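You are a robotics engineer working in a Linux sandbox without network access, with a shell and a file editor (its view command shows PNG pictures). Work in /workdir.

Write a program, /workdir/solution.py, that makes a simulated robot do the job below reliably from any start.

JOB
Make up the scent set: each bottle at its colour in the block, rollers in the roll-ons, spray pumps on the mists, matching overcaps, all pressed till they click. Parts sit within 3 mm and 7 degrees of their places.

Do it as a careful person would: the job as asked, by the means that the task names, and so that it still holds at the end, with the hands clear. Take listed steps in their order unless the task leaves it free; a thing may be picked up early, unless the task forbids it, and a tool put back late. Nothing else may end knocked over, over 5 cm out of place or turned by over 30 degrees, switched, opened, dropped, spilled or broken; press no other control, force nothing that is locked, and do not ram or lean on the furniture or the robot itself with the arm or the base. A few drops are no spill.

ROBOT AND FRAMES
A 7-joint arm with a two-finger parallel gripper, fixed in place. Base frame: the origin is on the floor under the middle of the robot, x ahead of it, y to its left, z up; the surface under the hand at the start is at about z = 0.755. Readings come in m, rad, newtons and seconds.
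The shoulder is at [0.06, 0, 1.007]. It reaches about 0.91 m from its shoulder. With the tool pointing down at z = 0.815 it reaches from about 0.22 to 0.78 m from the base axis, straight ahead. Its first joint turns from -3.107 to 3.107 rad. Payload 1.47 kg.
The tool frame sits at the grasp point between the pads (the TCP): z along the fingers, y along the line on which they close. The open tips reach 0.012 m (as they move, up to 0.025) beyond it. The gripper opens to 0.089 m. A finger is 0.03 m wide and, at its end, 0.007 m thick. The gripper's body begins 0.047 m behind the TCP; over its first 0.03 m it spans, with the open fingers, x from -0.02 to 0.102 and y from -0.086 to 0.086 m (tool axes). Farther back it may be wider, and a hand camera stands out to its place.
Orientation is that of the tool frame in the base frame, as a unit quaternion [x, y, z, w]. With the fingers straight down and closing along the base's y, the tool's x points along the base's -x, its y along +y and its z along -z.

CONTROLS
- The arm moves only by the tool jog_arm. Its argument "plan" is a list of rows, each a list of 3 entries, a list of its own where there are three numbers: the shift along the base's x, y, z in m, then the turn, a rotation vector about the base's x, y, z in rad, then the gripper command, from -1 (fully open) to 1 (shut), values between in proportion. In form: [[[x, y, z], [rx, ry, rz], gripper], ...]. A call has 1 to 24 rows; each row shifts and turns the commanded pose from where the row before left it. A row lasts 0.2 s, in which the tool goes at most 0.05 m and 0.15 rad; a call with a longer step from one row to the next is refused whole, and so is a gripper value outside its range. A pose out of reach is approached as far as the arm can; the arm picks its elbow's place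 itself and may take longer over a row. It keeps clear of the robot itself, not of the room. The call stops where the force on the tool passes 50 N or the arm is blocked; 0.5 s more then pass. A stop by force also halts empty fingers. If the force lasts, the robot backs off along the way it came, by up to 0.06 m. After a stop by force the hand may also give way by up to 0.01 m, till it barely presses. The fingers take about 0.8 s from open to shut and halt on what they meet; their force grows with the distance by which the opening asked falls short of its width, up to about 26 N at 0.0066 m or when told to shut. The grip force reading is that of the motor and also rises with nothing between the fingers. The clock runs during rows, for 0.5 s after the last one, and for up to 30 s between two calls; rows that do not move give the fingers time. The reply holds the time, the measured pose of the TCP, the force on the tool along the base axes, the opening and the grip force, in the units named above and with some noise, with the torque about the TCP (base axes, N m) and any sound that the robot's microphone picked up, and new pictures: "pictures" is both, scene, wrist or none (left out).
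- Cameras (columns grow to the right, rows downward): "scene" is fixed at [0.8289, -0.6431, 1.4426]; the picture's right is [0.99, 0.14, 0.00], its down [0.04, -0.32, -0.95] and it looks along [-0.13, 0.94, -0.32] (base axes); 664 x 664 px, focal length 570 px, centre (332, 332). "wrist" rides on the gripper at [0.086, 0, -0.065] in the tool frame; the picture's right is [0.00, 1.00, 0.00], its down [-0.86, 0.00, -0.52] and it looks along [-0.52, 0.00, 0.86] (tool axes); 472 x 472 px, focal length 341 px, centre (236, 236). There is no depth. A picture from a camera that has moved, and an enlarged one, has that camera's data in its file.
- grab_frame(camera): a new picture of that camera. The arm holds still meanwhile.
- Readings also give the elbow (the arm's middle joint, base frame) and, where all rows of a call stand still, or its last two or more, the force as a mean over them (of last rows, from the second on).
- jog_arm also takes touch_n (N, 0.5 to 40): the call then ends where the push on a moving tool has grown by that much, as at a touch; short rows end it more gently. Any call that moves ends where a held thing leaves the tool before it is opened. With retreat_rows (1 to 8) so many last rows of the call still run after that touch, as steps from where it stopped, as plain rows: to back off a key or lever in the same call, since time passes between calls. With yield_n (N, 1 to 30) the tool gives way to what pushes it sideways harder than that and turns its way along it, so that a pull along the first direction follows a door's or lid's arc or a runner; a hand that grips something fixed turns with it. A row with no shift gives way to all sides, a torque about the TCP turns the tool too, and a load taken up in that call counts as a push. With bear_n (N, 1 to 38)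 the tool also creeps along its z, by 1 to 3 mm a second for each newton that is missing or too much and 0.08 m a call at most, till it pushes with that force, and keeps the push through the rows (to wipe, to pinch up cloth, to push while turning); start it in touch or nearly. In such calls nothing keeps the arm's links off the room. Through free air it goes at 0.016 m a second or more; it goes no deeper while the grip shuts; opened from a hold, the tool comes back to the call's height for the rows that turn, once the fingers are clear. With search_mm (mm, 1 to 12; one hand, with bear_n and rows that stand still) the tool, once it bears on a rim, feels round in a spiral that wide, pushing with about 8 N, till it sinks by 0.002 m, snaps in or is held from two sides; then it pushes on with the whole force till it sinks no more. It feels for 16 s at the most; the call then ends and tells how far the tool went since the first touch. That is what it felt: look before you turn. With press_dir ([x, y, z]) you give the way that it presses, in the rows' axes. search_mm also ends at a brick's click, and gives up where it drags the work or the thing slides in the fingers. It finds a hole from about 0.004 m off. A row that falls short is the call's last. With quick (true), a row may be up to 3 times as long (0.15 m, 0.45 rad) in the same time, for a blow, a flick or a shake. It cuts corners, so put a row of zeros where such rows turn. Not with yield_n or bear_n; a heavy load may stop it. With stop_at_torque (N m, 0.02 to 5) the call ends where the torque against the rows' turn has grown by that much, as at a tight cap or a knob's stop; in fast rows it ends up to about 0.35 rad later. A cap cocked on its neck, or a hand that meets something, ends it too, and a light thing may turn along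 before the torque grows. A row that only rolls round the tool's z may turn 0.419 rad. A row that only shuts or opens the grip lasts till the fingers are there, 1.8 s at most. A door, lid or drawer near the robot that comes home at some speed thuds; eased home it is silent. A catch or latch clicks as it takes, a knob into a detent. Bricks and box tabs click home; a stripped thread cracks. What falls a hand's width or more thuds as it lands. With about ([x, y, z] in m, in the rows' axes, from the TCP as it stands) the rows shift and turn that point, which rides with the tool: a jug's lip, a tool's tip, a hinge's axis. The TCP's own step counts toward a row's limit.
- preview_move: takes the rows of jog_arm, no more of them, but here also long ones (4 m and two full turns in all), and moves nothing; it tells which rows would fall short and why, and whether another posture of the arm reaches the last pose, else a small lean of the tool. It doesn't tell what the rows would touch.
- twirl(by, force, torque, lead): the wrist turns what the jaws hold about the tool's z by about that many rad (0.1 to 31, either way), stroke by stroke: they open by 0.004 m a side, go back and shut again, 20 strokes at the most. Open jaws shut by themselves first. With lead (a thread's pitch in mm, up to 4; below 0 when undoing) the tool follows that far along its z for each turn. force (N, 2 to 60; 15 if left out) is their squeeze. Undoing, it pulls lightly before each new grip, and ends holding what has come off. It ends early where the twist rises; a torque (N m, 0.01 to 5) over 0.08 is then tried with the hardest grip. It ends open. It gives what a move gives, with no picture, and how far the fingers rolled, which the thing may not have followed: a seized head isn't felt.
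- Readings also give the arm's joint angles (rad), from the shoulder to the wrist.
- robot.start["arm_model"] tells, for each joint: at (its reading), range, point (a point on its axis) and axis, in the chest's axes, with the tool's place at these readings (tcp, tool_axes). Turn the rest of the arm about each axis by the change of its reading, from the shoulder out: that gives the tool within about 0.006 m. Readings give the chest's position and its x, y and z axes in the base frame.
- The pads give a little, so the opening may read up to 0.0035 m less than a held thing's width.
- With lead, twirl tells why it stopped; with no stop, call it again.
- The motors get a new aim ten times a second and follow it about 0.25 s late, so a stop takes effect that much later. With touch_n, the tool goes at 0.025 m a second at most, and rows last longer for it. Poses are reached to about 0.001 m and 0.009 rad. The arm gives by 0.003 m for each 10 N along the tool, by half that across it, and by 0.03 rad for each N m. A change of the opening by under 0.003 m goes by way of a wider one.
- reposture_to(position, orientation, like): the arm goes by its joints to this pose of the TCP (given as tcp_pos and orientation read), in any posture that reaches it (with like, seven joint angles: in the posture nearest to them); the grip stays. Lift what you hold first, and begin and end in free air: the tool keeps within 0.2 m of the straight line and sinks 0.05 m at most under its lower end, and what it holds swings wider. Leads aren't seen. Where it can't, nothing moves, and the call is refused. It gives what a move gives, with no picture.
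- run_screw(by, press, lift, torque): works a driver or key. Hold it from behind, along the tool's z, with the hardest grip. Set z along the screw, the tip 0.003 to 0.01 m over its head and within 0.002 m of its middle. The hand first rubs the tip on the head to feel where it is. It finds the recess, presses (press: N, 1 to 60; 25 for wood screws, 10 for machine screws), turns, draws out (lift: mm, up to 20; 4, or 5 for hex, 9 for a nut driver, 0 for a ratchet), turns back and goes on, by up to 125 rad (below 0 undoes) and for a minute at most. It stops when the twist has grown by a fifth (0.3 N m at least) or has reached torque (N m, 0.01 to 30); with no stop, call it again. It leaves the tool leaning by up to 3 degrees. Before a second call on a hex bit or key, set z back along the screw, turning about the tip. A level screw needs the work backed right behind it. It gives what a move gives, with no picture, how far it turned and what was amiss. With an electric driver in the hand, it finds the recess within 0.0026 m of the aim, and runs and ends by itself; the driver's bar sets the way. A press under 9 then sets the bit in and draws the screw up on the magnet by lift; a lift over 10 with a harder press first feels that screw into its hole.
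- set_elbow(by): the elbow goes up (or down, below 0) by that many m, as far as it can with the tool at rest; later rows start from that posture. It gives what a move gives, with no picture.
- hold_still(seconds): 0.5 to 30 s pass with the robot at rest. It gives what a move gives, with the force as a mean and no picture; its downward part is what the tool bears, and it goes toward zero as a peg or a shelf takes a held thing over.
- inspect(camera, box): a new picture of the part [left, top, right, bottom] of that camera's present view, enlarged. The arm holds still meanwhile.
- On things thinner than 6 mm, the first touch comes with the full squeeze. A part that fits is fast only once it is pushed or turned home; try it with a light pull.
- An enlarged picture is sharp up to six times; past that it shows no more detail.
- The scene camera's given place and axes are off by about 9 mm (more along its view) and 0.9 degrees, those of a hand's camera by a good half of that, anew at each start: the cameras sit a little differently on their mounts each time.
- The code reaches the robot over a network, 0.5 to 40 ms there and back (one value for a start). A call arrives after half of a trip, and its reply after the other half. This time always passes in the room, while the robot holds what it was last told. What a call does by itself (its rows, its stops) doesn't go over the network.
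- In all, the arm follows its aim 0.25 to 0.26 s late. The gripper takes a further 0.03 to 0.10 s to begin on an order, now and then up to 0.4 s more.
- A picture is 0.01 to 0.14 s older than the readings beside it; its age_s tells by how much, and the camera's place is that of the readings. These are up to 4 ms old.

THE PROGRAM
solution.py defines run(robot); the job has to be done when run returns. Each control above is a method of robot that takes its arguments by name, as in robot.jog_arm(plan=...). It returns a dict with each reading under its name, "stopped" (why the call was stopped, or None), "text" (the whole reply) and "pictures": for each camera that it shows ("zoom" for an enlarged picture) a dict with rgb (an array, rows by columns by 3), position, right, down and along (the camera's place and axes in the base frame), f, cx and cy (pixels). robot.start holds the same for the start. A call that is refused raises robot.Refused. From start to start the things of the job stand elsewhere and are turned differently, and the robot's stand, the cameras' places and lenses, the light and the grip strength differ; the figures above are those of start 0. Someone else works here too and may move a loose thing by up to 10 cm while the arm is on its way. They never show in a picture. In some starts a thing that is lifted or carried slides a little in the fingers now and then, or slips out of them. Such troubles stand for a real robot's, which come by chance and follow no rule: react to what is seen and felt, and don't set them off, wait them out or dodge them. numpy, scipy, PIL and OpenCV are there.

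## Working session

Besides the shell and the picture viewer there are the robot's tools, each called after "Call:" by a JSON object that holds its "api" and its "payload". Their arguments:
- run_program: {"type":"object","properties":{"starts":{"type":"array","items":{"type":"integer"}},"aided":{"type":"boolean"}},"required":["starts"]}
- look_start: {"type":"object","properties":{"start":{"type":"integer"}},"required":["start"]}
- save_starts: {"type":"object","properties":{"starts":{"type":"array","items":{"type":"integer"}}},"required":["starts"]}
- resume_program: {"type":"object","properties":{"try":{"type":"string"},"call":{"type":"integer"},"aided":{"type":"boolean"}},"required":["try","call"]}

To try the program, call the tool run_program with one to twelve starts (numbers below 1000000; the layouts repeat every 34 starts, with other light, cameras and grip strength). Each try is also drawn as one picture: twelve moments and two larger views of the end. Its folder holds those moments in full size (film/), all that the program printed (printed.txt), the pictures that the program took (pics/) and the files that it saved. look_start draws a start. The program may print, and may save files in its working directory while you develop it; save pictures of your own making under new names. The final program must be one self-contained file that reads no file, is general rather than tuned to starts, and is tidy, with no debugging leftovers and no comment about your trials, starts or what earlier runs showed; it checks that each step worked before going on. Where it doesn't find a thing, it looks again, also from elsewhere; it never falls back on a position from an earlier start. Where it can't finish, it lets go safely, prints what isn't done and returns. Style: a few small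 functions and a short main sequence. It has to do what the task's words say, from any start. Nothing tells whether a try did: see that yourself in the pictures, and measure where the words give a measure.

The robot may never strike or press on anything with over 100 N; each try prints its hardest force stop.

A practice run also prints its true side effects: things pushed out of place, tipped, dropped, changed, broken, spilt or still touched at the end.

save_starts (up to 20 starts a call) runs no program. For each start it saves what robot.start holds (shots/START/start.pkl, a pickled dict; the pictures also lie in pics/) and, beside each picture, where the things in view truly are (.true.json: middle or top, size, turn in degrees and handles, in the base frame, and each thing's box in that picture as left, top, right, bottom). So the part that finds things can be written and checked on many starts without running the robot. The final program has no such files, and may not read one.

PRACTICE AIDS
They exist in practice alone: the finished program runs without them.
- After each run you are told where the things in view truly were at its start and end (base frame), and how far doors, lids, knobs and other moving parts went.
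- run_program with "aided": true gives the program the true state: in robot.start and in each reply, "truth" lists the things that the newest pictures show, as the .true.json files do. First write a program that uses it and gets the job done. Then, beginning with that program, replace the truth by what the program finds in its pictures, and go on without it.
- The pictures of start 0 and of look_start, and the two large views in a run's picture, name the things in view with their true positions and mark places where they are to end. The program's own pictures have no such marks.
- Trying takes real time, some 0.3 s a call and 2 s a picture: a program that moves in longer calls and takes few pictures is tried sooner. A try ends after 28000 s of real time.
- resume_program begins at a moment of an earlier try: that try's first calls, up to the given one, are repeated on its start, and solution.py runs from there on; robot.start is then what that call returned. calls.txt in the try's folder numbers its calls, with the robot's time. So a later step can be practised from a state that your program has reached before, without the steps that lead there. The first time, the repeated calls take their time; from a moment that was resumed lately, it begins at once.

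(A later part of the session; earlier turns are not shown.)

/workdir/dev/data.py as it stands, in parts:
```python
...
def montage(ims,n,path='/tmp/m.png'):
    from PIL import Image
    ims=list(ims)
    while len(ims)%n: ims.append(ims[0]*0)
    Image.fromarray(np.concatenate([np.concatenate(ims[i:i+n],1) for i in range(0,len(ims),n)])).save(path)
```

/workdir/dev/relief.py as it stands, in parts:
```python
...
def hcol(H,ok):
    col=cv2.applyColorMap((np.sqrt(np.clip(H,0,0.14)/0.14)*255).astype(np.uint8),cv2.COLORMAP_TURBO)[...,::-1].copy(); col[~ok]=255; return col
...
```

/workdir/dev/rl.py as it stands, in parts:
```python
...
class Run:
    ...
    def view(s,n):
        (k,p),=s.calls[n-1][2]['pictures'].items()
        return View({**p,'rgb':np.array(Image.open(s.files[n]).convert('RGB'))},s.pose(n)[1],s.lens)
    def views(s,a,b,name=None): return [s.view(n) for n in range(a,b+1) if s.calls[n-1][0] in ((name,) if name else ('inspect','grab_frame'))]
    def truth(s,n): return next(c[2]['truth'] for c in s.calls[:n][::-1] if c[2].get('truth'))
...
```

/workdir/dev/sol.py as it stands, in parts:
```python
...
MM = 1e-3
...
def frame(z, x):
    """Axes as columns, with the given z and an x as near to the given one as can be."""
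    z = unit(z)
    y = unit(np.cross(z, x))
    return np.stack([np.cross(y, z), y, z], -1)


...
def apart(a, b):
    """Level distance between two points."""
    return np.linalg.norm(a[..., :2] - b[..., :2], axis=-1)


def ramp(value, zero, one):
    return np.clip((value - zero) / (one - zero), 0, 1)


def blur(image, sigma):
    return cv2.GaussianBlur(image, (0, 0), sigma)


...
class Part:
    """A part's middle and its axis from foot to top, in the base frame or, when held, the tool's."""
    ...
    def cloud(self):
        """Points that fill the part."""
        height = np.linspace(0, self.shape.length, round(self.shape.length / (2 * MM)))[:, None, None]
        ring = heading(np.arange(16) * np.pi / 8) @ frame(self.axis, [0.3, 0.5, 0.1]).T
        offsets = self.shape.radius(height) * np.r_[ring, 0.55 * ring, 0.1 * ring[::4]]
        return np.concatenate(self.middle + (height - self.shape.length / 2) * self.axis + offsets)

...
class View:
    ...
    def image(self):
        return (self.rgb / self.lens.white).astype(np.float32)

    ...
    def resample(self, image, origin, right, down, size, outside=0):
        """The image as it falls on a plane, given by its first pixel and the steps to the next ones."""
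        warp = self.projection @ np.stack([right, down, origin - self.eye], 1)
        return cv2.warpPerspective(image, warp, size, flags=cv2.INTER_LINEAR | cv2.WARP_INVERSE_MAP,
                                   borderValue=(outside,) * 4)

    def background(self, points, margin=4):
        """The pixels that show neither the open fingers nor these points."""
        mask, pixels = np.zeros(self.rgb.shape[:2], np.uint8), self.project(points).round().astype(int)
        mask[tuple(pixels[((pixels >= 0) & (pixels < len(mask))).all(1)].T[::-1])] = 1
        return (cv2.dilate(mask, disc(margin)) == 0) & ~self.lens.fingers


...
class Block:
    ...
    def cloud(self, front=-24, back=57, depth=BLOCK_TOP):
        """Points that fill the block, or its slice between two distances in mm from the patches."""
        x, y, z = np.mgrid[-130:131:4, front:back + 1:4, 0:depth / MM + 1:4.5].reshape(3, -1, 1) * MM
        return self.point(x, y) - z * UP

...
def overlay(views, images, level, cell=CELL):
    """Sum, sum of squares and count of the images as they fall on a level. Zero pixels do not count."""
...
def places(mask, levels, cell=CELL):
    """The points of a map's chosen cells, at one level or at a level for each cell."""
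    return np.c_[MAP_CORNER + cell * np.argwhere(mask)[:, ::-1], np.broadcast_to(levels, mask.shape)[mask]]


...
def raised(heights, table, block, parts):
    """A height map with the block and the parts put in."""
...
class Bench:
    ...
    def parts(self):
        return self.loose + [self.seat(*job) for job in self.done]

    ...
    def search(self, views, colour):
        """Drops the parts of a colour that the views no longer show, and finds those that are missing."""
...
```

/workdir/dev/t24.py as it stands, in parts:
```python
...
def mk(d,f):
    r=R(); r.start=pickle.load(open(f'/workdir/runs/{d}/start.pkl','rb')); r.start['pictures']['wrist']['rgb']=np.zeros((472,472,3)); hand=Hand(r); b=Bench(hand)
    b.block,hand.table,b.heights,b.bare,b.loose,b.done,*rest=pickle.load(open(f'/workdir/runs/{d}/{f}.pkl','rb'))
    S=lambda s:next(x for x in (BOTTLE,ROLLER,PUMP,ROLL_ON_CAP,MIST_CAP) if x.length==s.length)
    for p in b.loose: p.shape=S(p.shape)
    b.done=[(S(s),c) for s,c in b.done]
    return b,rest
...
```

```bash
cd /workdir/dev; python lg.py 012_start50 | cut -c1-135 | grep -v " fit \|SETBACK met\| held " | head -64
```

```text
229 GRASP bottle yellow [288.6 543.8 779.2] ax 59 sc 0.75 cost 3.14 direct w 24 tilt 26 roll 25 a 52 [-13. 0. 22.5] t 2.6
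235 {t3} | 1: T | F [1.2 -0.3 0.1] z 808.8
337 GRASP bottle yellow [289.4 544.1 780.4] ax 59 sc 0.80 cost 4.24 direct w 24 tilt 24 roll -13 a 38 [-1. -0. 26.5] t 2.4
343 {t3} | 2: T | F [0. -0.8 -1. ] z 808.9
353 GRASP bottle yellow [289.9 543.8 779.8] ax 60 sc 0.80 cost 5.51 direct w 24 tilt 40 roll -38 a 38 [-2. 0. 35.5] t 5.0
359 {t3} | 1: T | F [-0.2 0.3 0.9] z 811.8
370 GRASP bottle yellow [289.2 543.9 779.8] ax 60 sc 0.80 cost 5.36 direct w 24 tilt 26 roll 26 a 60 [-14. -0. 19.5] t 3.1
376 {t3} | 1: T | F [0.1 -0.3 0.2] z 808.4
386 GRASP bottle yellow [289.2 543.7 779.7] ax 60 sc 0.80 cost 6.13 direct w 24 tilt 13 roll -13 a 60 [-11. 0. 20.5] t 3.7
392 {t3} | 1: T | F [-1.3 0.2 1.6] z 805.7
402 GRASP bottle yellow [289.1 544.1 779.4] ax 61 sc 0.82 cost 7.18 direct w 24 tilt 20 roll -13 a 45 [-12. 0. 25.5] t 4.2
408 {t3} | 1: T | F [0.5 -0.3 1. ] z 808.8
418 GRASP bottle yellow [289.2 544.5 779.5] ax 62 sc 0.81 cost 6.13 direct w 24 tilt 50 roll -50 a 45 [-24. -0. 31.5] t 1.4
423 {t3} | 4: T | F [-0.7 0. 1.8] z 851.6
434 GRASP roller [573.4 -22.2 767.8] ax 0 sc 0.72 cost 1.21 direct w 14 tilt 0 roll 0 a 0 [6. 0. 21.5] t 1.0
447 SLID roller [351.4 438.4 862.1] ax 12 sc 0.72 shift [3.3 4.2 -9.9] ang 11.8 ~roller d[3.4 4.4 -8.9] tilt 1
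449 {t3} | 1: T | F [0. 0.5 1. ] z 859.0
450 INSERT roller pink short -9.5 False
456 SLID roller [347.9 433.8 875.5] ax 1 sc 0.72 shift [0.3 -0.2 3.4] ang 0.3 ~roller d[2.9 3.8 -9.5] tilt 48
458 INSERT roller pink short -4.1 False
466 INSERT roller pink short -3.2 False
466 SETBACK a roller did not go in
471 {t3} | 5: T | F [0.5 0.1 1.1] z 788.2
475 {t3} | 5: T | F [-0.1 -0.2 -0.1] z 787.5
479 {t3} | 5: T | F [-0.2 0.7 0.1] z 787.2
479 SETBACK no place to lay the part down was found
484 {t3} | 5: T | F [-0.3 0. 0.9] z 787.0
488 {t3} | 5: T | F [-0.1 0. 0.1] z 786.8
492 {t3} | 5: T | F [0. 0.1 -0.4] z 787.6
492 SETBACK no place to lay the part down was found
497 {t3} | 5: T | F [0.6 0.8 0. ] z 787.4
501 {t3} | 5: T | F [0.1 0.2 0.6] z 787.1
505 {t3} | 5: T | F [1. -0.3 0.1] z 786.7
505 SETBACK no place to lay the part down was found
510 {t3} | 5: T | F [0.6 -0.2 -0.8] z 788.1
514 {t3} | 5: T | F [-0.1 -0.6 0. ] z 787.6
518 {t3} | 5: T | F [1. 0.6 -0.3] z 787.6
518 SETBACK no place to lay the part down was found
520 SLID roller [596.6 229.5 922.2] ax 0 sc 0.72 shift [-1.5 -0.4 1.5] ang 0.3 ~roller d[-4.4 4.5 -3.8] tilt 69
523 {t3} | 5: T | F [-0.6 0.5 0. ] z 787.3
533 LAID DOWN
553 GRASP roller [323.1 218.4 767.4] ax 0 sc 0.72 cost 1.02 direct w 14 tilt 0 roll 0 a 0 [0. 0. 21.5] t 0.9
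569 SETBACK a roller is no longer where it was
665 SURVEY cpu 27 table 755.2 10 loose; missing []
709 GRASP spray [616.4 35.2 773.9] ax 90 sc 0.89 cost 7.04 RESTAGE w 3 tilt 30 roll 30 a 90 [29. 0. 24.5] t 5.3
726 SETBACK did not close on the part
768 GRASP spray [622.8 35.3 773.7] ax 90 sc 0.85 cost 11.11 RESTAGE w 3 tilt 33 roll -30 a 105 [5. 0. 28.5] t 8.1
774 {t3} | 1: T | F [-0.5 0. 0. ] z 809.0
785 GRASP spray [622.8 34.7 774.4] ax 91 sc 0.79 cost 11.37 direct w 19 tilt 48 roll 15 a -45 [1. 0. 36.5] t 6.6
791 {t3} | 1: T | F [-0.5 0.6 0.6] z 812.0
801 GRASP spray [622.7 34.9 773.5] ax 90 sc 0.90 cost 12.87 direct w 19 tilt 47 roll 15 a -45 [1. -0. 36.5] t 7.2
807 {t3} | 2: T | F [-0.2 -0.1 0.1] z 807.7
817 GRASP spray [622.7 35. 774.1] ax 89 sc 0.86 cost 14.11 direct w 19 tilt 59 roll 45 a 45 [-22. 0. 31.5] t 4.4
822 {t3} | 5: T | F [-0.5 0.3 0.5] z 797.3
823 {t3} | 1: T | F [0.6 0.5 1.7] z 797.2
833 GRASP spray [631.9 37. 773.8] ax 90 sc 0.87 cost 13.76 RESTAGE w 19 tilt 0 roll -0 a 90 [-12. 0. 17.5] t 3.8
838 {t3} | 3: T | F [-0.7 0.1 1.5] z 834.5
848 GRASP spray [632.2 37.2 773.5] ax 90 sc 0.88 cost 14.12 direct w 19 tilt 45 roll -0 a 45 [-3. 0. 36.5] t 3.9
853 {t3} | 4: T | F [0.4 0.7 0. ] z 818.6
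884 GRASP overca pink [645.5 78.8 780.7] ax 0 sc 0.72 cost 0.31 direct w 25 tilt 7 roll 0 a 7 [-11. -0. 14.5] t 4.0
887 inplace1 0.23 overca pink [645.5 78.8 780.7] ax 0 sc 0.72 ~pink overcap d[-5.5 -8.2 0.7] tilt 0
894 SETBACK a overcap has moved
```

```bash
cd /workdir/dev; python lg.py 012_start60 | cut -c1-135 | grep -v " fit \|SETBACK met" | head -64
```

```text
333 GRASP bottle yellow [221.7 413.2 767.6] ax 92 sc 0.72 cost 2.28 direct w 24 tilt 40 roll 0 a 53 [-4. 0. 27.5] t 1.1
344 REFUSED 
348 SLID bottle yellow [331.9 489.7 888.5] ax 6 sc 0.72 shift [2.1 2.3 -1.5] ang 6.3 ~yellow bottle d[0.9 1.7 0.5] tilt 2
350 {t3} | 2: T | F [0. 1.2 1.2] z 833.9
351 INSERT bottle yellow short 13.0 False
357 SLID bottle yellow [332.4 487.8 890.5] ax 1 sc 0.72 shift [1.6 2.1 -1.2] ang 0.8 ~yellow bottle d[3.4 2.8 -5.5] tilt 6
359 {t3} | 2: T | F [0.3 0.2 1.2] z 830.9
360 {b8} | 7: sank | F [-0.2 -0.6 0.4] z 812.7
360 INSERT bottle yellow short -6.2 False
366 held bottle yellow [328.1 484.8 890.3] ax 0 sc 0.72 ~yellow bottle d[3.1 2.8 -5.7] tilt 5
367 INSERT bottle yellow short 26.6 False
367 SETBACK a bottle did not go in
369 held bottle yellow [327.8 486.6 939.2] ax 0 sc 0.72 ~yellow bottle d[2.8 2.6 -5.8] tilt 5
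372 {t3} | 5: T | F [-0.3 -0.4 0.2] z 788.8
382 LAID DOWN
382 GRASP bottle yellow [223.1 399.6 767.5] ax 91 sc 0.76 cost 1.99 direct w 24 tilt 31 roll 0 a 60 [-7. 0. 26.5] t 0.9
397 GRASP bottle yellow [222.8 399.7 767.2] ax 91 sc 0.76 cost 3.66 direct w 24 tilt 46 roll -0 a -45 [1. 0. 28.5] t 1.0
410 SLID bottle yellow [327.9 488.3 891.3] ax 2 sc 0.76 shift [0.2 1.4 -0.1] ang 1.7 ~yellow bottle d[-1.1 1.3 0.3] tilt 2
412 {t3} | 1: T | F [-0.5 -0.2 1.4] z 833.7
413 {b8} | 7: sank | F [-0.4 -0.1 1.1] z 814.7
413 INSERT bottle yellow short -1.4 False
418 inplace1 0.28 bottle yellow [329.1 486.4 794.7] ax 0 sc 0.00 ~yellow bottle d[1.1 0.4 0.7] tilt 0
424 inplace3 0.60 bottle yellow [329.1 486.4 794.7] ax 0 sc 0.00 ~yellow bottle d[1.1 0.4 0.7] tilt 0
424 SETBACK no bottle was found
562 SURVEY cpu 46 table 755.7 11 loose; missing [('pink', 'bottle')]
562 GRASP bottle green [54.9 807.3 786.3] ax 0 sc 0.65 cost 0.48 direct w 24 tilt 30 roll 0 a 30 [-6. 0. 21.5] t 1.1
565 inplace1 0.49 bottle green [54.9 807.3 786.3] ax 0 sc 0.65 ~green bottle d[0.9 0.3 1.3] tilt 0
575 held bottle green [409.1 424.6 890.4] ax 0 sc 0.65 ~green bottle d[0.1 -0.4 1.4] tilt 1
577 {b8} | 7: sank | F [-0.4 0.1 0.4] z 819.6
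577 INSERT bottle green short 0.7 False
582 inplace1 0.59 bottle green [409.3 425.9 794.7] ax 0 sc 0.00 ~green bottle d[1.3 -0.1 0.7] tilt 0
582 SETBACK no bottle was found
660 SURVEY cpu 24 table 755.7 11 loose; missing []
681 GRASP roller [403.5 275.2 776.4] ax 0 sc 0.71 cost 1.27 direct w 14 tilt 0 roll 0 a 0 [8. 0. 21.5] t 1.1
759 GRASP spray [522.1 200.6 774.2] ax 90 sc 0.68 cost 4.60 RESTAGE w 3 tilt 15 roll -15 a -90 [-17. 0. 20.5] t 3.6
767 SETBACK the part slipped out of the fingers
768 {} | 1: the held thing left the tool; the commande | F [1. -0.4 0.7] z 819.5
848 SURVEY cpu 22 table 755.7 7 loose; missing []
848 GRASP spray [523.1 202.8 774.3] ax 91 sc 0.74 cost 5.42 RESTAGE w 3 tilt 14 roll -0 a -105 [-7. 0. 28.5] t 5.1
864 SETBACK did not close on the part
885 GRASP spray [523.4 202.8 774.2] ax 92 sc 0.70 cost 7.61 RESTAGE w 3 tilt 33 roll -30 a -105 [-7. 0. 28.5] t 5.6
902 SETBACK did not close on the part
902 GRASP spray [520.3 204.9 774.2] ax 91 sc 0.68 cost 8.95 RESTAGE w 3 tilt 30 roll 30 a -90 [-17. -0. 24.5] t 5.5
919 SETBACK did not close on the part
919 GRASP spray [522.6 204.7 773.9] ax 91 sc 0.69 cost 11.26 RESTAGE w 3 tilt 31 roll 0 a 60 [17. 0. 16.5] t 6.3
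934 GRASP spray [522.6 204.6 774.2] ax 91 sc 0.66 cost 12.01 direct w 19 tilt 53 roll -30 a 45 [-3. 0. 36.5] t 3.3
937 inplace1 0.49 spray [522.6 204.6 774.2] ax 91 sc 0.66 ~spray pump d[1.6 0.6 1.2] tilt 89
940 {t3} | 1: T | F [-0.1 1. -0.7] z 802.1
950 GRASP spray [528.5 200.4 774.4] ax 91 sc 0.71 cost 12.07 direct w 19 tilt 55 roll 15 a 38 [4. 0. 35.5] t 2.3
953 inplace1 0.24 spray [528.5 200.4 774.4] ax 91 sc 0.71 ~spray pump d[1.5 0.4 1.4] tilt 90
965 {t3} | 1: T | F [-0.5 0.6 0.8] z 809.5
```

```bash
cd /workdir/dev; grep -h "overca" ../runs/012_start40/log.txt | grep " fit " | cut -c1-175 | head -8; grep -h "overca blue" ../runs/012_start38/log.txt | grep " fit " | cut -c1-175; python - <<'E'
from rl import *
r=Run('012_start40'); print(r.truth(576)[0])
E
sed -n 1,30p data.py | grep -n "def montage" -A8
```

```text
[80 68s] fit [715.  222.  797.6] -> overca pink [716.3 221.1 779.8] ax 0 sc 0.73 4 ~pink overcap d[ 0.3  0.1 -0.2] tilt 0
[92 88s] fit [676.  360.  776.6] -> overca blue [675.  359.2 773. ] ax 0 sc 0.64 8 ~blue overcap d[1.  0.2 0. ] tilt 0
[104 109s] fit [823.  174.  767.6] -> overca yellow [826.4 171.9 766.8] ax 89 sc 0.93 4 ~yellow overcap d[ 0.4 -0.1 -0.2] tilt 90
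[116 129s] fit [649.  291.  786.6] -> overca purple [645.8 291.7 782.1] ax 0 sc 0.76 4 ~purple overcap d[0.8 0.7 0.1] tilt 0
[128 150s] fit [751.  264.  786.6] -> overca green [749.9 264.7 771. ] ax 0 sc 0.66 8 ~green overcap d[0.9 0.7 0. ] tilt 0
[576 936s] fit [402.9 341.6 779.4] -> overca yellow [400.2 342.5 772.3] ax 0 sc 0.72 4 ~yellow overcap d[0.2 0.5 1.3] tilt 180
[625 1056s] fit [403.3 342.2 772.4] -> overca yellow [403.7 341.8 772.1] ax 0 sc 0.77 4 ~yellow overcap d[ 0.7 -0.2  1.1] tilt 180
[674 1176s] fit [403.5 343.  771.3] -> overca yellow [404.4 344.9 772.1] ax 0 sc 0.76 8 ~yellow overcap d[ 1.4 -0.1  1.1] tilt 180
[92 90s] fit [610.  312.  767.2] -> overca blue [612.8 318.9 766.7] ax 89 sc 0.89 4 ~blue overcap d[-1.2 -0.1 -0.3] tilt 90
[868 1266s] fit [461.  243.2 767.4] -> overca blue [461.3 244.1 766.9] ax 89 sc 0.91 4 ~blue overcap d[-0.7  0.1 -0.1] tilt 90
{'name': 'walnut scent block', 'centre': [0.423, 0.447, 0.768], 'size': [0.26, 0.08, 0.027], 'yaw': -40.0, 'tilt': 0, 'foot_top_z': [0.755, 0.782]}
23:def montage(ims,n,path='/tmp/m.png'):
24-    from PIL import Image
25-    ims=list(ims)
26-    while len(ims)%n: ims.append(ims[0]*0)
27-    Image.fromarray(np.concatenate([np.concatenate(ims[i:i+n],1) for i in range(0,len(ims),n)])).save(path)
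```

```bash
cd /workdir/dev; python - <<'E'
from rl import *
r=Run('012_start40'); q=Run('012_start38')
def crop(v,p,half=0.03,size=250):
    p=np.array(p)*1e-3
    ax=frame(p-v.eye,v.tool_axes[:,1]); px=2*half/size; right,down=ax.T[:2]*px
    return (v.resample(v.image(),p-(right+down)*size/2,right,down,(size,size))*200).clip(0,255).astype(np.uint8)
ims=[crop(v,[826,172,767]) for v in r.views(99,104)]+[crop(v,[400,342,772]) for v in r.views(571,576)]
ims+=[crop(v,[613,319,767]) for v in q.views(87,92)]+[crop(v,[461,244,767]) for v in q.views(863,868)]
ims+=[crop(v,[675,359,773]) for v in r.views(87,92)]+[crop(v,[716,221,780]) for v in r.views(75,80)]
ims+=[crop(r.view(n),p) for n,p in ((540,[431,457,886]),(589,[431,457,876]),(530,[826,172,767]))]+[crop(q.view(n),p) for n,p in ((826,[394,420,887]),(816,[613,319,767]))]
montage(ims,6)
E
```

```text
(no output)
```

View /tmp/m.png

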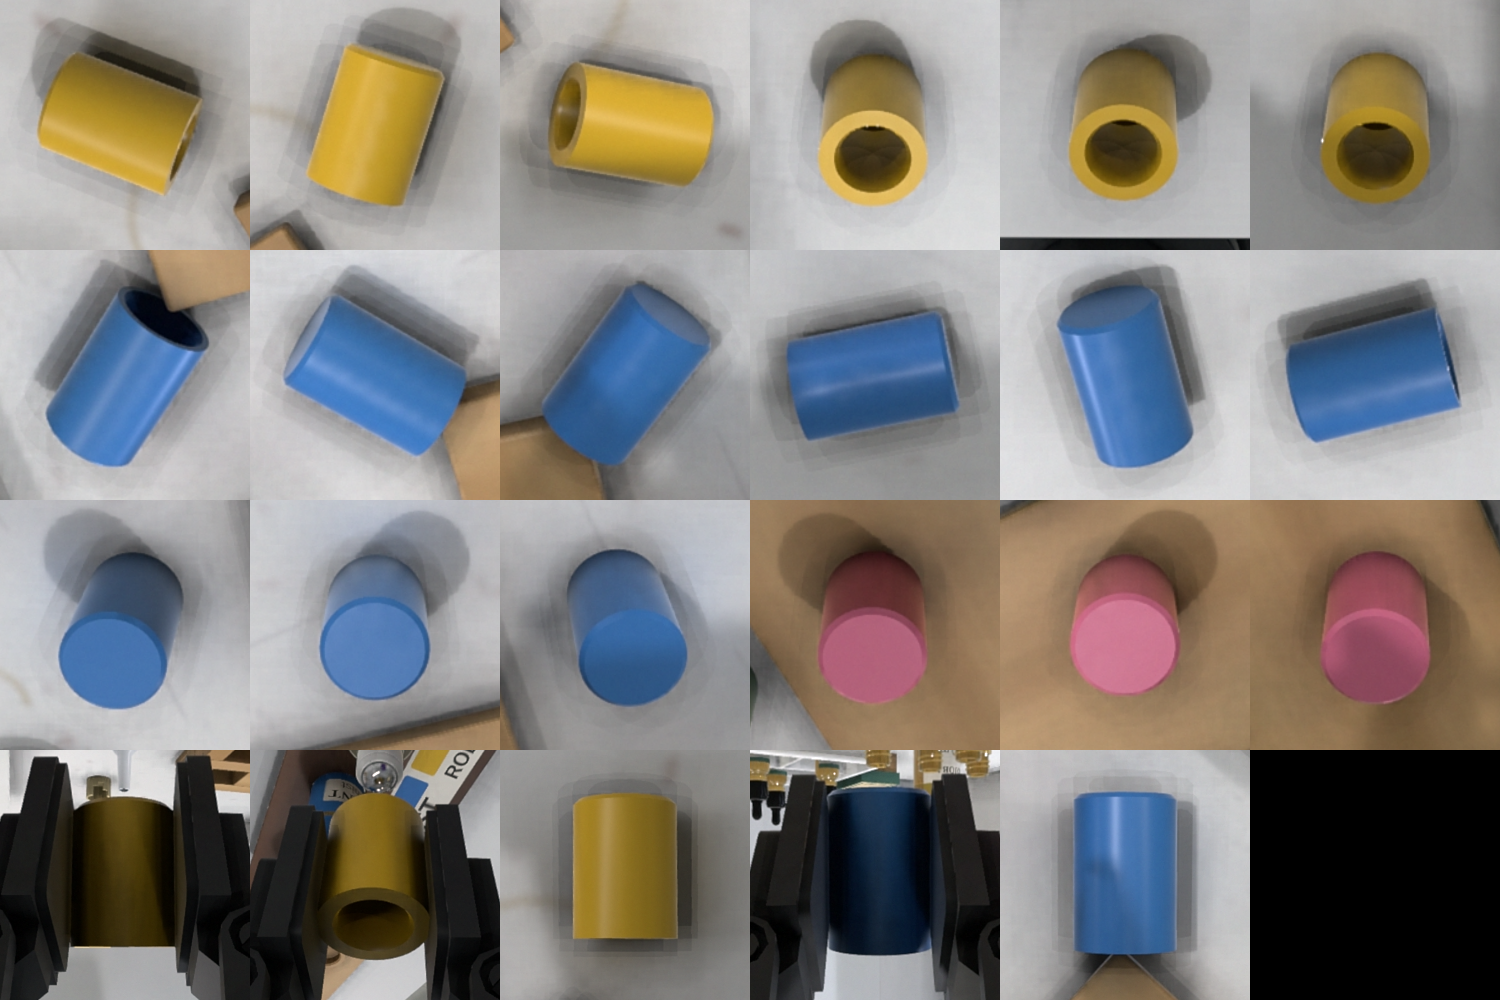

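```bash
cd /workdir/dev; cat > t30.py <<'E'
from t24 import *
def local(b,p,half=0.1,size=375,parts=True):
    H=raised(b.heights,b.hand.table,b.block,b.parts() if parts else []); im=hcol(H,H>0); im[(H==0)&b.bare]=(90,90,90)
    k=size/(2*half)*CELL; M=np.array([[k,0,0],[0,-k,0]],float); M[:,2]=size/2-M[:,:2]@((np.array(p[:2])-MAP_CORNER)/CELL)
    return cv2.warpAffine(im,M,(size,size),flags=cv2.INTER_NEAREST)
def top(v,p,half=0.1,size=375):
    p=np.array(p); px=2*half/size; right,down=X*px,-Y*px
    return (v.resample(v.image(),p-(right+down)*size/2,right,down,(size,size))*200).clip(0,255).astype(np.uint8)
def both(name,p,k=0):
    r=Run(name); n=r.surveys[k]; b,_=mk(name,f'survey{n}'); p=np.array(p)*1e-3
    vs=r.views(1,72,'grab_frame'); v=min(vs,key=lambda v:apart(v.eye,p))
    return [top(v,p),local(b,p)]
if __name__=='__main__':
    montage(both('012_start35',[468,176,774])+both('012_start50',[616,35,774])+both('012_start60',[522,200,774])+both('012_start50',[289,544,779])+both('012_start39',[285,788,767])+both('012_start34',[717,279,762]),4)
E
python t30.py
```

```text
(no output)
```

View /tmp/m.png

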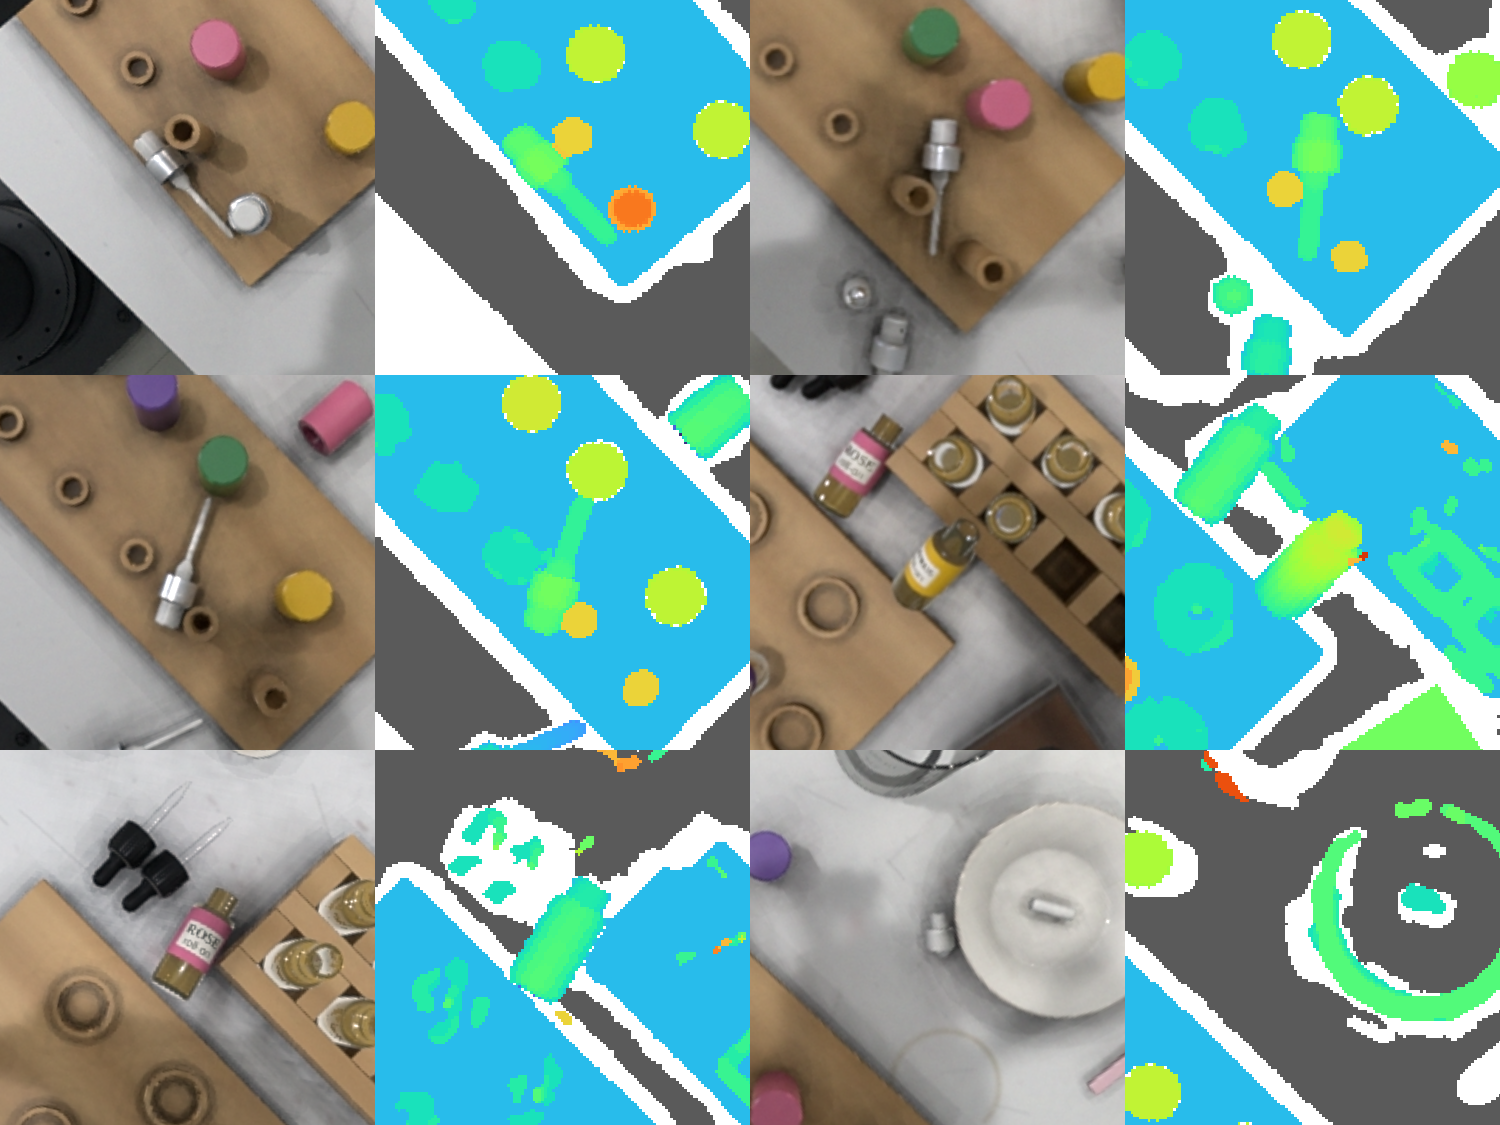

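```bash
cd /workdir/dev; cat > t31.py <<'E'
from t30 import *
import time,sys
def load(name,k=0):
    r=Run(name); n=r.surveys[k]; b,_=mk(name,f'survey{n}')
    vs=r.views(1,70,'grab_frame'); known=np.concatenate([b.block.cloud(),*map(Part.cloud,b.parts())])
    return r,b,vs,known
def height_map2(views, table, known,e0=0.04,e1=0.12,sg=2.5,thr=0.85):
    details = []
    for view in views:
        grey = np.log(view.image() + 0.15).mean(2)
        details.append(np.tanh((blur(grey, 0.6) - blur(grey, 1.9)) / 0.05) * view.background(known))
    busy=[(ramp(blur(np.tanh((blur(g,0.6)-blur(g,1.9))/0.12)**2,sg),e0,e1)+1e-3).astype(np.float32)*v.background(known) for v in views for g in [np.log(v.image()+0.15).mean(2)]]
    heights, best = 0.0, 0.05; hull=0
    for height in np.r_[0:66:3, 66:126:4]:
        if height == 36:
            matched = places(best > 0.25, table + heights)
            details = [detail * view.background(matched, 1) for view, detail in zip(views, details)]
        total, squares, count = overlay(views, details, table + height * MM)
        shared = blur((total * total - squares) / np.maximum(count * (count - 1), 1), 1.3)
        match = shared / (blur(squares / np.maximum(count, 1), 1.3) + 0.05) - 0.7 / np.sqrt(count + 0.1)
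        heights, best = np.where(match > best, height * MM, heights), np.maximum(best, match)
        total,_,count=overlay(views,busy,table+height*MM)
        hull=np.where(total/(count+0.5)>thr,height*MM,hull)
    return heights,best,hull,busy
CASES=[('012_start50',[289,544,779]),('012_start39',[285,788,767]),('012_start60',[233,665,776])]
if __name__=='__main__':
    ims=[]
    for name,p in CASES:
        r,b,vs,known=load(name); p=np.array(p)*1e-3
        h,best,hull,busy=height_map2(vs,b.hand.table,known)
        i=np.argmin([apart(v.eye,p) for v in vs]); v=vs[i]
        ims.append(top(v,p)); px=0.2/375
        ims.append(np.dstack([v.resample(busy[i],p-(X-Y)*px*375/2,X*px,-Y*px,(375,375))*250]*3).astype(np.uint8))
        for m in (h,hull): b.heights=m.astype(np.float32); ims.append(local(b,p))
    montage(ims,4)
E
time python t31.py; python - <<'E'
from rl import *
r=Run('012_start50')
seen={}
for c in r.calls:
    for o in c[2].get('truth') or []: seen.setdefault(o['name'],o)
for o in seen.values():
    if not any(k in o['name'] for k in ('scent bottle','overcap')) or 'board' in o['name']: print(o['name'],o['size'],o['foot_top_z'],end='; ')
E
```

```text
walnut scent block [0.26, 0.08, 0.027] [0.755, 0.782]; roller ball plug [0.014, 0.014, 0.023] [0.755, 0.778]; spray pump [0.019, 0.019, 0.072] [0.764, 0.783]; 
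real	0m40.934s
user	0m40.619s
sys	0m0.468s
```

View /tmp/m.png

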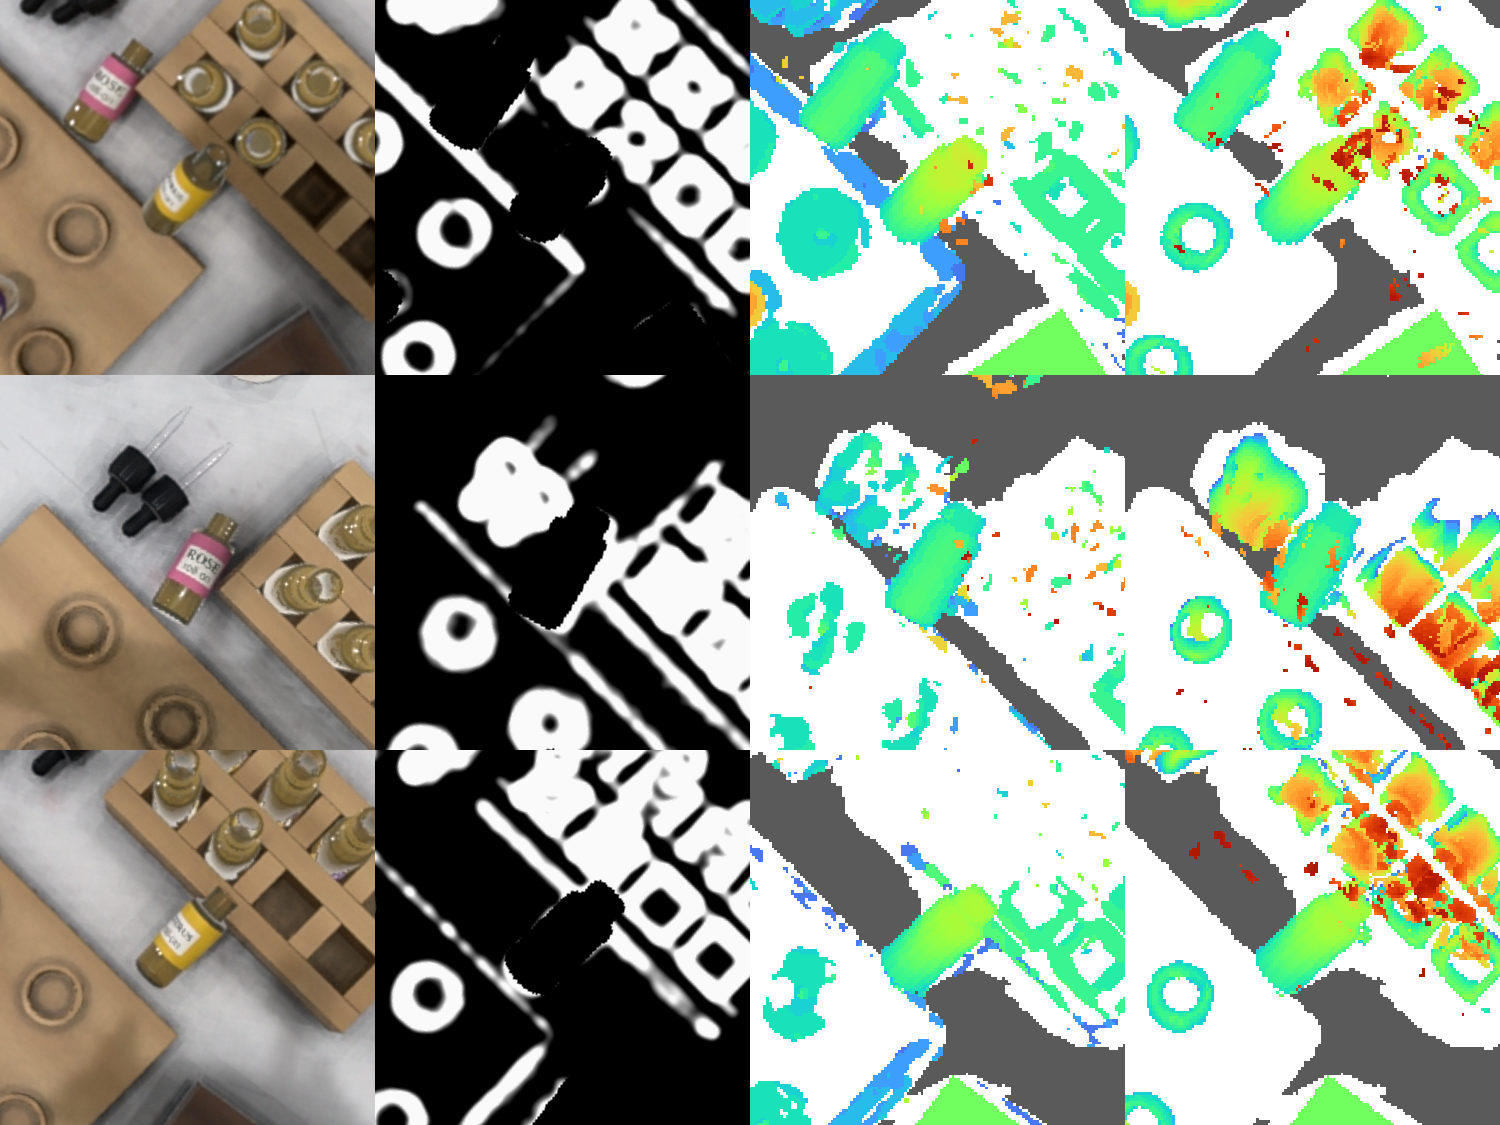

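```bash
cd /workdir/runs; grep " rej " 012_start60/log.txt | grep "bottle [pg]" | cut -c1-160 | head -8; grep " rej " 012_start34/log.txt | grep "~roller" | cut -c1-160 | head; echo; for s in 012*; do echo -n "$s rej $(grep -c ' rej ' $s/log.txt) fit $(grep -c ' fit ' $s/log.txt); "; done; echo; cat 012*/log.txt | grep " fit " | awk '{for(i=1;i<=NF;i++) if($i=="sc" && $(i+1)<0.665) print}' | sed 's/.*-> //' | cut -c1-120; cd ../dev; cat > t32.py <<'E'
import re,glob,numpy as np
np.set_printoptions(precision=1,suppress=True)
num=lambda s:np.array(s.split(),float)
for d in sorted(glob.glob('/workdir/runs/012*')):
    acc=np.zeros(3); E=[]
    for l in open(d+'/log.txt'):
        if 'picked' in l: acc=np.zeros(3); first=True
        m=re.search(r'\[(\d+) \d+s\]\s+(held|SLID) (\w+).*shift \[(.*?)\] ang ([\d.]+) ~.* d\[(.*?)\] tilt (\d+)',l)
        if m and first:
            first=False; prior=num(m[6])-num(m[4])-[0.4,0.4,0.5]; E.append(np.linalg.norm(prior))
            if m[2]=='SLID' or np.linalg.norm(prior)>2.2 or 2<int(m[7])<80: print(d[-2:],m[1],m[2],m[3],'prior err',prior,'after',num(m[6])-[0.4,0.4,0.5],'ang',m[5],'tilt',m[7])
    print('   ',d[-2:],len(E),'median %.1f'%np.median(E))
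E
python t32.py
```

```text
[86 80s] rej [118.  777.  768.7] -> bottle pink [116.2 771.7 786. ] ax 0 sc 0.59 8 ~pink scent bottle d[ 1.2 -0.3  1. ] tilt 0
[110 118s] rej [136.  747.  830.7] -> bottle pink [155.7 762.7 768.7] ax 87 sc 0.23 4 ~none
[128 150s] rej [637.  306.  830.7] -> bottle pink [603.5 279.3 769.3] ax 91 sc 0.43 4 ~pink overcap d[2.5 0.3 2.3] tilt 90
[134 158s] rej [ 79.  774.  830.7] -> bottle pink [100.1 770.2 783.1] ax 53 sc 0.22 4 ~pink scent bottle d[-14.9  -1.8  -1.9] tilt 0
[194 266s] rej [ 58.  801.  777.7] -> bottle green [ 55.2 806.9 786. ] ax 0 sc 0.60 8 ~green scent bottle d[ 1.2 -0.1  1. ] tilt 0
[200 276s] rej [ 40.  774.  830.7] -> bottle green [ 52.7 797.  774.2] ax 113 sc 0.16 4 ~green scent bottle d[ -1.3 -10.  -10.8] tilt 0
[206 284s] rej [ 61.  774.  830.7] -> bottle green [ 55.7 799.7 780.6] ax 56 sc 0.18 4 ~green scent bottle d[ 1.7 -7.3 -4.4] tilt 0
[212 292s] rej [ 79.  771.  830.7] -> bottle green [103.7 771.8 785.3] ax 39 sc 0.17 4 ~pink scent bottle d[-11.3  -0.2   0.3] tilt 0
[170 227s] rej [718.  273.  768.5] -> roller None [716.9 276.1 761.9] ax 99 sc 0.49 4 ~roller ball plug d[-0.1 -2.9 -0.1] tilt 90
[182 245s] rej [553.  471.  777.5] -> roller None [545.8 464.1 770.5] ax 89 sc 0.51 4 ~roller ball plug d[36.8 10.1  3.5] tilt 0
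[413 642s] rej [347.9 331.9 767.7] -> spray  None [383.7 318.4 764.9] ax 81 sc 0.39 4 ~roller ball plug d[-15.3  20.4   2.9] tilt 90
[503 728s] rej [718.  273.  768.5] -> roller None [715.4 277.  765.5] ax 25 sc 0.48 4 ~roller ball plug d[-1.6 -2.   3.5] tilt 90
[721 1024s] rej [718.  273.  768.5] -> roller None [717.5 275.3 761.7] ax 97 sc 0.49 4 ~roller ball plug d[ 0.5 -3.7 -0.3] tilt 90
[910 1264s] rej [718.  273.  768.5] -> roller None [717.3 276.1 761.8] ax 99 sc 0.49 4 ~roller ball plug d[ 0.3 -2.9 -0.2] tilt 90
[1093 1482s] rej [718.  273.  768.5] -> roller None [718.8 278.9 764.3] ax 38 sc 0.50 4 ~roller ball plug d[ 1.8 -0.1  2.3] tilt 90

012_start34 rej 82 fit 15; 012_start35 rej 5 fit 23; 012_start37 rej 2 fit 16; 012_start38 rej 24 fit 19; 012_start39 rej 3 fit 25; 012_start40 rej 2 fit 23; 012_start42 rej 4 fit 17; 012_start46 rej 1 fit 18; 012_start48 rej 2 fit 22; 012_start50 rej 8 fit 36; 012_start60 rej 28 fit 27; 012_start61 rej 1 fit 19; 
roller None [400.8 298.9 763.4] ax 89 sc 0.60 8 ~roller ball plug d[1.8 0.9 1.4] tilt 90
spray  None [505.1 164.8 800.8] ax 0 sc 0.66 8 ~spray pump d[ 1.1 -0.2  0.8] tilt 0
bottle green [ 16.3 802.2 785.7] ax 0 sc 0.66 8 ~green scent bottle d[0.3 0.2 0.7] tilt 0
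bottle green [366.  345.3 795.1] ax 0 sc 0.66 8 ~green scent bottle d[1.  0.3 1.1] tilt 0
roller None [750.8 248.1 761.6] ax 92 sc 0.64 8 ~roller ball plug d[-1.2  0.1 -0.4] tilt 90
bottle pink [285.7 788.1 765.3] ax 91 sc 0.65 8 ~pink scent bottle d[ 0.7  1.1 -1.7] tilt 91
overca blue [675.  359.2 773. ] ax 0 sc 0.64 8 ~blue overcap d[1.  0.2 0. ] tilt 0
overca green [749.9 264.7 771. ] ax 0 sc 0.66 8 ~green overcap d[0.9 0.7 0. ] tilt 0
overca purple [628.5 284.1 773.1] ax 0 sc 0.61 8 ~purple overcap d[-0.5  0.1  0.1] tilt 0
overca green [610.3 113.9 780.6] ax 0 sc 0.65 8 ~green overcap d[ 1.3 -1.1  0.6] tilt 0
roller None [246.1 349.2 762.9] ax 90 sc 0.66 8 ~roller ball plug d[ 1.1 -0.8  0.9] tilt 90
bottle yellow [234.6 665.7 775.4] ax 68 sc 0.62 8 ~yellow scent bottle d[ 1.6  0.7 -0.6] tilt 68
bottle purple [ -7.8 599.5 785.5] ax 0 sc 0.66 8 ~purple scent bottle d[1.2 0.5 0.5] tilt 0
overca green [540.4 249.1 780.1] ax 0 sc 0.63 8 ~green overcap d[1.4 0.1 0.1] tilt 0
roller None [480.7 384.5 766.3] ax 0 sc 0.65 8 ~roller ball plug d[ 0.7  0.5 -0.7] tilt 0
bottle green [ 54.9 807.3 786.3] ax 0 sc 0.65 8 ~green scent bottle d[0.9 0.3 1.3] tilt 0
bottle pink [116.  772.8 785.8] ax 0 sc 0.66 8 ~pink scent bottle d[1.  0.8 0.8] tilt 0
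spray  None [522.6 204.6 774.2] ax 91 sc 0.66 8 ~spray pump d[1.6 0.6 1.2] tilt 89
spray  None [527.6 200.3 773.7] ax 90 sc 0.64 8 ~spray pump d[1.6 0.3 0.7] tilt 90
34 328 SLID bottle prior err [-0.6  0.6  1. ] after [ 1.2 -0.9 -0.5] ang 0.9 tilt 0
34 348 SLID bottle prior err [-0.9  0.2  2.3] after [ 0.8 -0.6  0.7] ang 2.3 tilt 1
    34 7 median 1.1
35 276 SLID bottle prior err [-0.6 -1.7  1.4] after [-0.1 -0.5  0.1] ang 1.7 tilt 1
35 610 SLID overca prior err [-0.5  0.4 -0.6] after [-0.5 -1.2 -1.1] ang 3.5 tilt 0
    35 21 median 0.8
37 308 held bottle prior err [-0.9  1.8  1.7] after [-0.9  1.8  1.7] ang 0.0 tilt 0
37 388 SLID spray prior err [ 0.2  0.4 -1.7] after [-0.5 -0.8  0.3] ang 0.4 tilt 0
37 428 SLID overca prior err [-0.7  1.  -3.3] after [-0.5 -1.3 -1. ] ang 4.0 tilt 0
37 449 SLID overca prior err [-0.3  1.1  0.5] after [ 0.6 -0.9 -0.1] ang 3.9 tilt 0
37 470 SLID overca prior err [-1.   0.7  0.3] after [ 1.2 -1.7 -2.3] ang 3.6 tilt 0
37 491 SLID overca prior err [-0.2  0.6 -0.1] after [ 1.  -1.  -0.8] ang 3.9 tilt 0
37 512 SLID overca prior err [ 0.1 -0.3  0.3] after [ 0.1 -0.2 -3.1] ang 3.7 tilt 1
    37 16 median 1.3
38 672 held spray prior err [-0.3 -0.8 -2.2] after [-0.3 -0.8 -2.2] ang 0.0 tilt 1
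38 742 SLID overca prior err [ 0.4 -0.3 -1.2] after [-3.9 -1.  -4. ] ang 4.0 tilt 0
38 784 SLID overca prior err [-1.5 -0.4 -1.6] after [-3.  -0.7 -2.5] ang 3.6 tilt 1
38 805 SLID overca prior err [-0.7 -0.5 -1. ] after [-3.2 -0.4 -3.8] ang 3.5 tilt 0
    38 18 median 1.0
39 388 SLID bottle prior err [-1.4 -0.1  1.5] after [-0.9  0.5  0.1] ang 1.8 tilt 1
39 592 SLID spray prior err [-1.2 -1.1 -1.2] after [ 0.8  1.5 -0.1] ang 1.5 tilt 2
39 632 SLID overca prior err [-0.5 -1.  -0.4] after [-0.9 -1.  -0.9] ang 3.1 tilt 0
39 653 SLID overca prior err [-0.3  0.3 -0.1] after [-0.2 -1.4 -0.8] ang 4.2 tilt 1
39 711 SLID overca prior err [-0.4 -0.2 -0.1] after [-3.   1.3 -2.1] ang 3.8 tilt 1
    39 17 median 1.0
40 248 SLID bottle prior err [-1.4 -1.4  0.3] after [ 0.8 -0.3  1.3] ang 1.3 tilt 0
40 286 held bottle prior err [ 0.1  0.3 -2.8] after [ 0.1  0.3 -2.8] ang 0.0 tilt 91
40 476 SLID overca prior err [-0.6 -0.1 -1.2] after [ 0.8 -1.2 -1.4] ang 3.7 tilt 0
40 497 SLID overca prior err [-1.2  0.3 -1.4] after [ 1.2 -1.5 -2.7] ang 3.6 tilt 0
40 687 SLID overca prior err [-0.6  0.6  0. ] after [ 1.1 -0.1 -0.4] ang 0.5 tilt 179
    40 22 median 1.0
42 242 SLID bottle prior err [ 0.1 -0.2  0.9] after [-0.8 -0.6 -0.5] ang 0.6 tilt 0
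42 338 held roller prior err [-1.5 -0.4 -1.7] after [-1.5 -0.4 -1.7] ang 0.0 tilt 1
42 398 SLID spray prior err [-1.5 -1.2  0.5] after [-1.3 -1.5 -1. ] ang 2.2 tilt 1
42 419 SLID overca prior err [ 0.1 -1.8 -1.3] after [-0.4 -2.7 -2.4] ang 3.6 tilt 0
42 461 SLID overca prior err [ 0.1 -1.6 -0.8] after [-0.4 -2.7 -2.8] ang 3.8 tilt 0
    42 16 median 1.4
46 251 SLID bottle prior err [-0.5  0.5  0.7] after [ 0.6 -0.8  0.1] ang 3.7 tilt 3
46 268 held bottle prior err [ 0.7 -0.1 -0.3] after [ 0.7 -0.1 -0.3] ang 0.0 tilt 71
46 320 SLID bottle prior err [-0.3 -0.9 -1.2] after [ 1.1 -0.7  1.5] ang 1.5 tilt 1
46 410 held spray prior err [ 0.4 -0.8  0.1] after [ 0.4 -0.8  0.1] ang 0.0 tilt 3
46 472 SLID overca prior err [-0.  -0.3 -1.4] after [ 0.3 -1.9 -1.6] ang 2.6 tilt 0
46 535 SLID overca prior err [-1.   0.7 -0.9] after [ 0.1 -1.4 -0.6] ang 3.9 tilt 0
    46 18 median 0.9
48 478 held spray prior err [-3.  -0.6 -0.9] after [-3.  -0.6 -0.9] ang 0.0 tilt 3
48 560 SLID overca prior err [ 0.5 -0.1 -0.3] after [-0.9 -1.5 -1.6] ang 3.5 tilt 0
48 603 SLID overca prior err [-1.5 -0.1 -1.1] after [-1.5  0.  -5.4] ang 1.1 tilt 1
    48 17 median 0.7
50 201 SLID bottle prior err [1.6 2.2 2.4] after [ 0.5 -0.4  0.8] ang 2.0 tilt 1
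50 281 SLID bottle prior err [ 0.9 -0.7 -1.2] after [ 0.2 -1.5 -0.5] ang 1.6 tilt 1
50 330 SLID bottle prior err [-0.6  0.2 -1.6] after [ 0.1 -0.9  0.2] ang 0.9 tilt 1
50 447 SLID roller prior err [-0.3 -0.2  0.5] after [ 3.   4.  -9.4] ang 11.8 tilt 1
50 761 SLID spray prior err [-1.  -1.2 -2.1] after [-1.5 -3.2 -1.4] ang 2.6 tilt 3
50 876 SLID overca prior err [-2.2 -2.7 -0.8] after [-1.1 -2.2 -1.5] ang 2.9 tilt 0
50 907 SLID overca prior err [ 0.2  0.4 -0.6] after [-0.5 -2.  -0.9] ang 2.9 tilt 0
    50 14 median 1.5
60 290 SLID bottle prior err [ 0.4  0.3 -1.1] after [ 1.6 -0.2  1.1] ang 1.1 tilt 68
60 316 SLID bottle prior err [-1.6 -0.8 -0.9] after [ 0.9  1.2 -0.4] ang 5.7 tilt 1
60 348 SLID bottle prior err [-1.6 -1.   1.5] after [0.5 1.3 0. ] ang 6.3 tilt 2
60 410 SLID bottle prior err [-1.7 -0.5 -0.1] after [-1.5  0.9 -0.2] ang 1.7 tilt 2
60 673 SLID bottle prior err [-2.2  2.  14.5] after [0.6 1.2 2.3] ang 0.4 tilt 1
60 878 SLID spray prior err [ 0.5  0.8 -1.3] after [0.6 1.4 0. ] ang 3.2 tilt 4
    60 11 median 1.2
61 200 SLID bottle prior err [ 0.1  0.4 -1.3] after [-0.4  0.   0.1] ang 0.1 tilt 1
61 375 SLID spray prior err [-0.7 -1.   0. ] after [ 0.5 -0.2 -0.2] ang 2.8 tilt 88
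61 410 SLID spray prior err [-0.7 -0.4  0.3] after [0.1 1.5 0.3] ang 1.1 tilt 0
61 430 held spray prior err [ 0.5 -0.5 -0.6] after [ 0.5 -0.5 -0.6] ang 0.0 tilt 3
61 450 SLID overca prior err [-0.1  0.3 -0.3] after [ 0.7 -0.9 -1.8] ang 3.5 tilt 0
61 471 SLID overca prior err [ 0.1  0.2 -1.7] after [-1.5  0.3 -1.5] ang 3.5 tilt 0
    61 16 median 1.1
```

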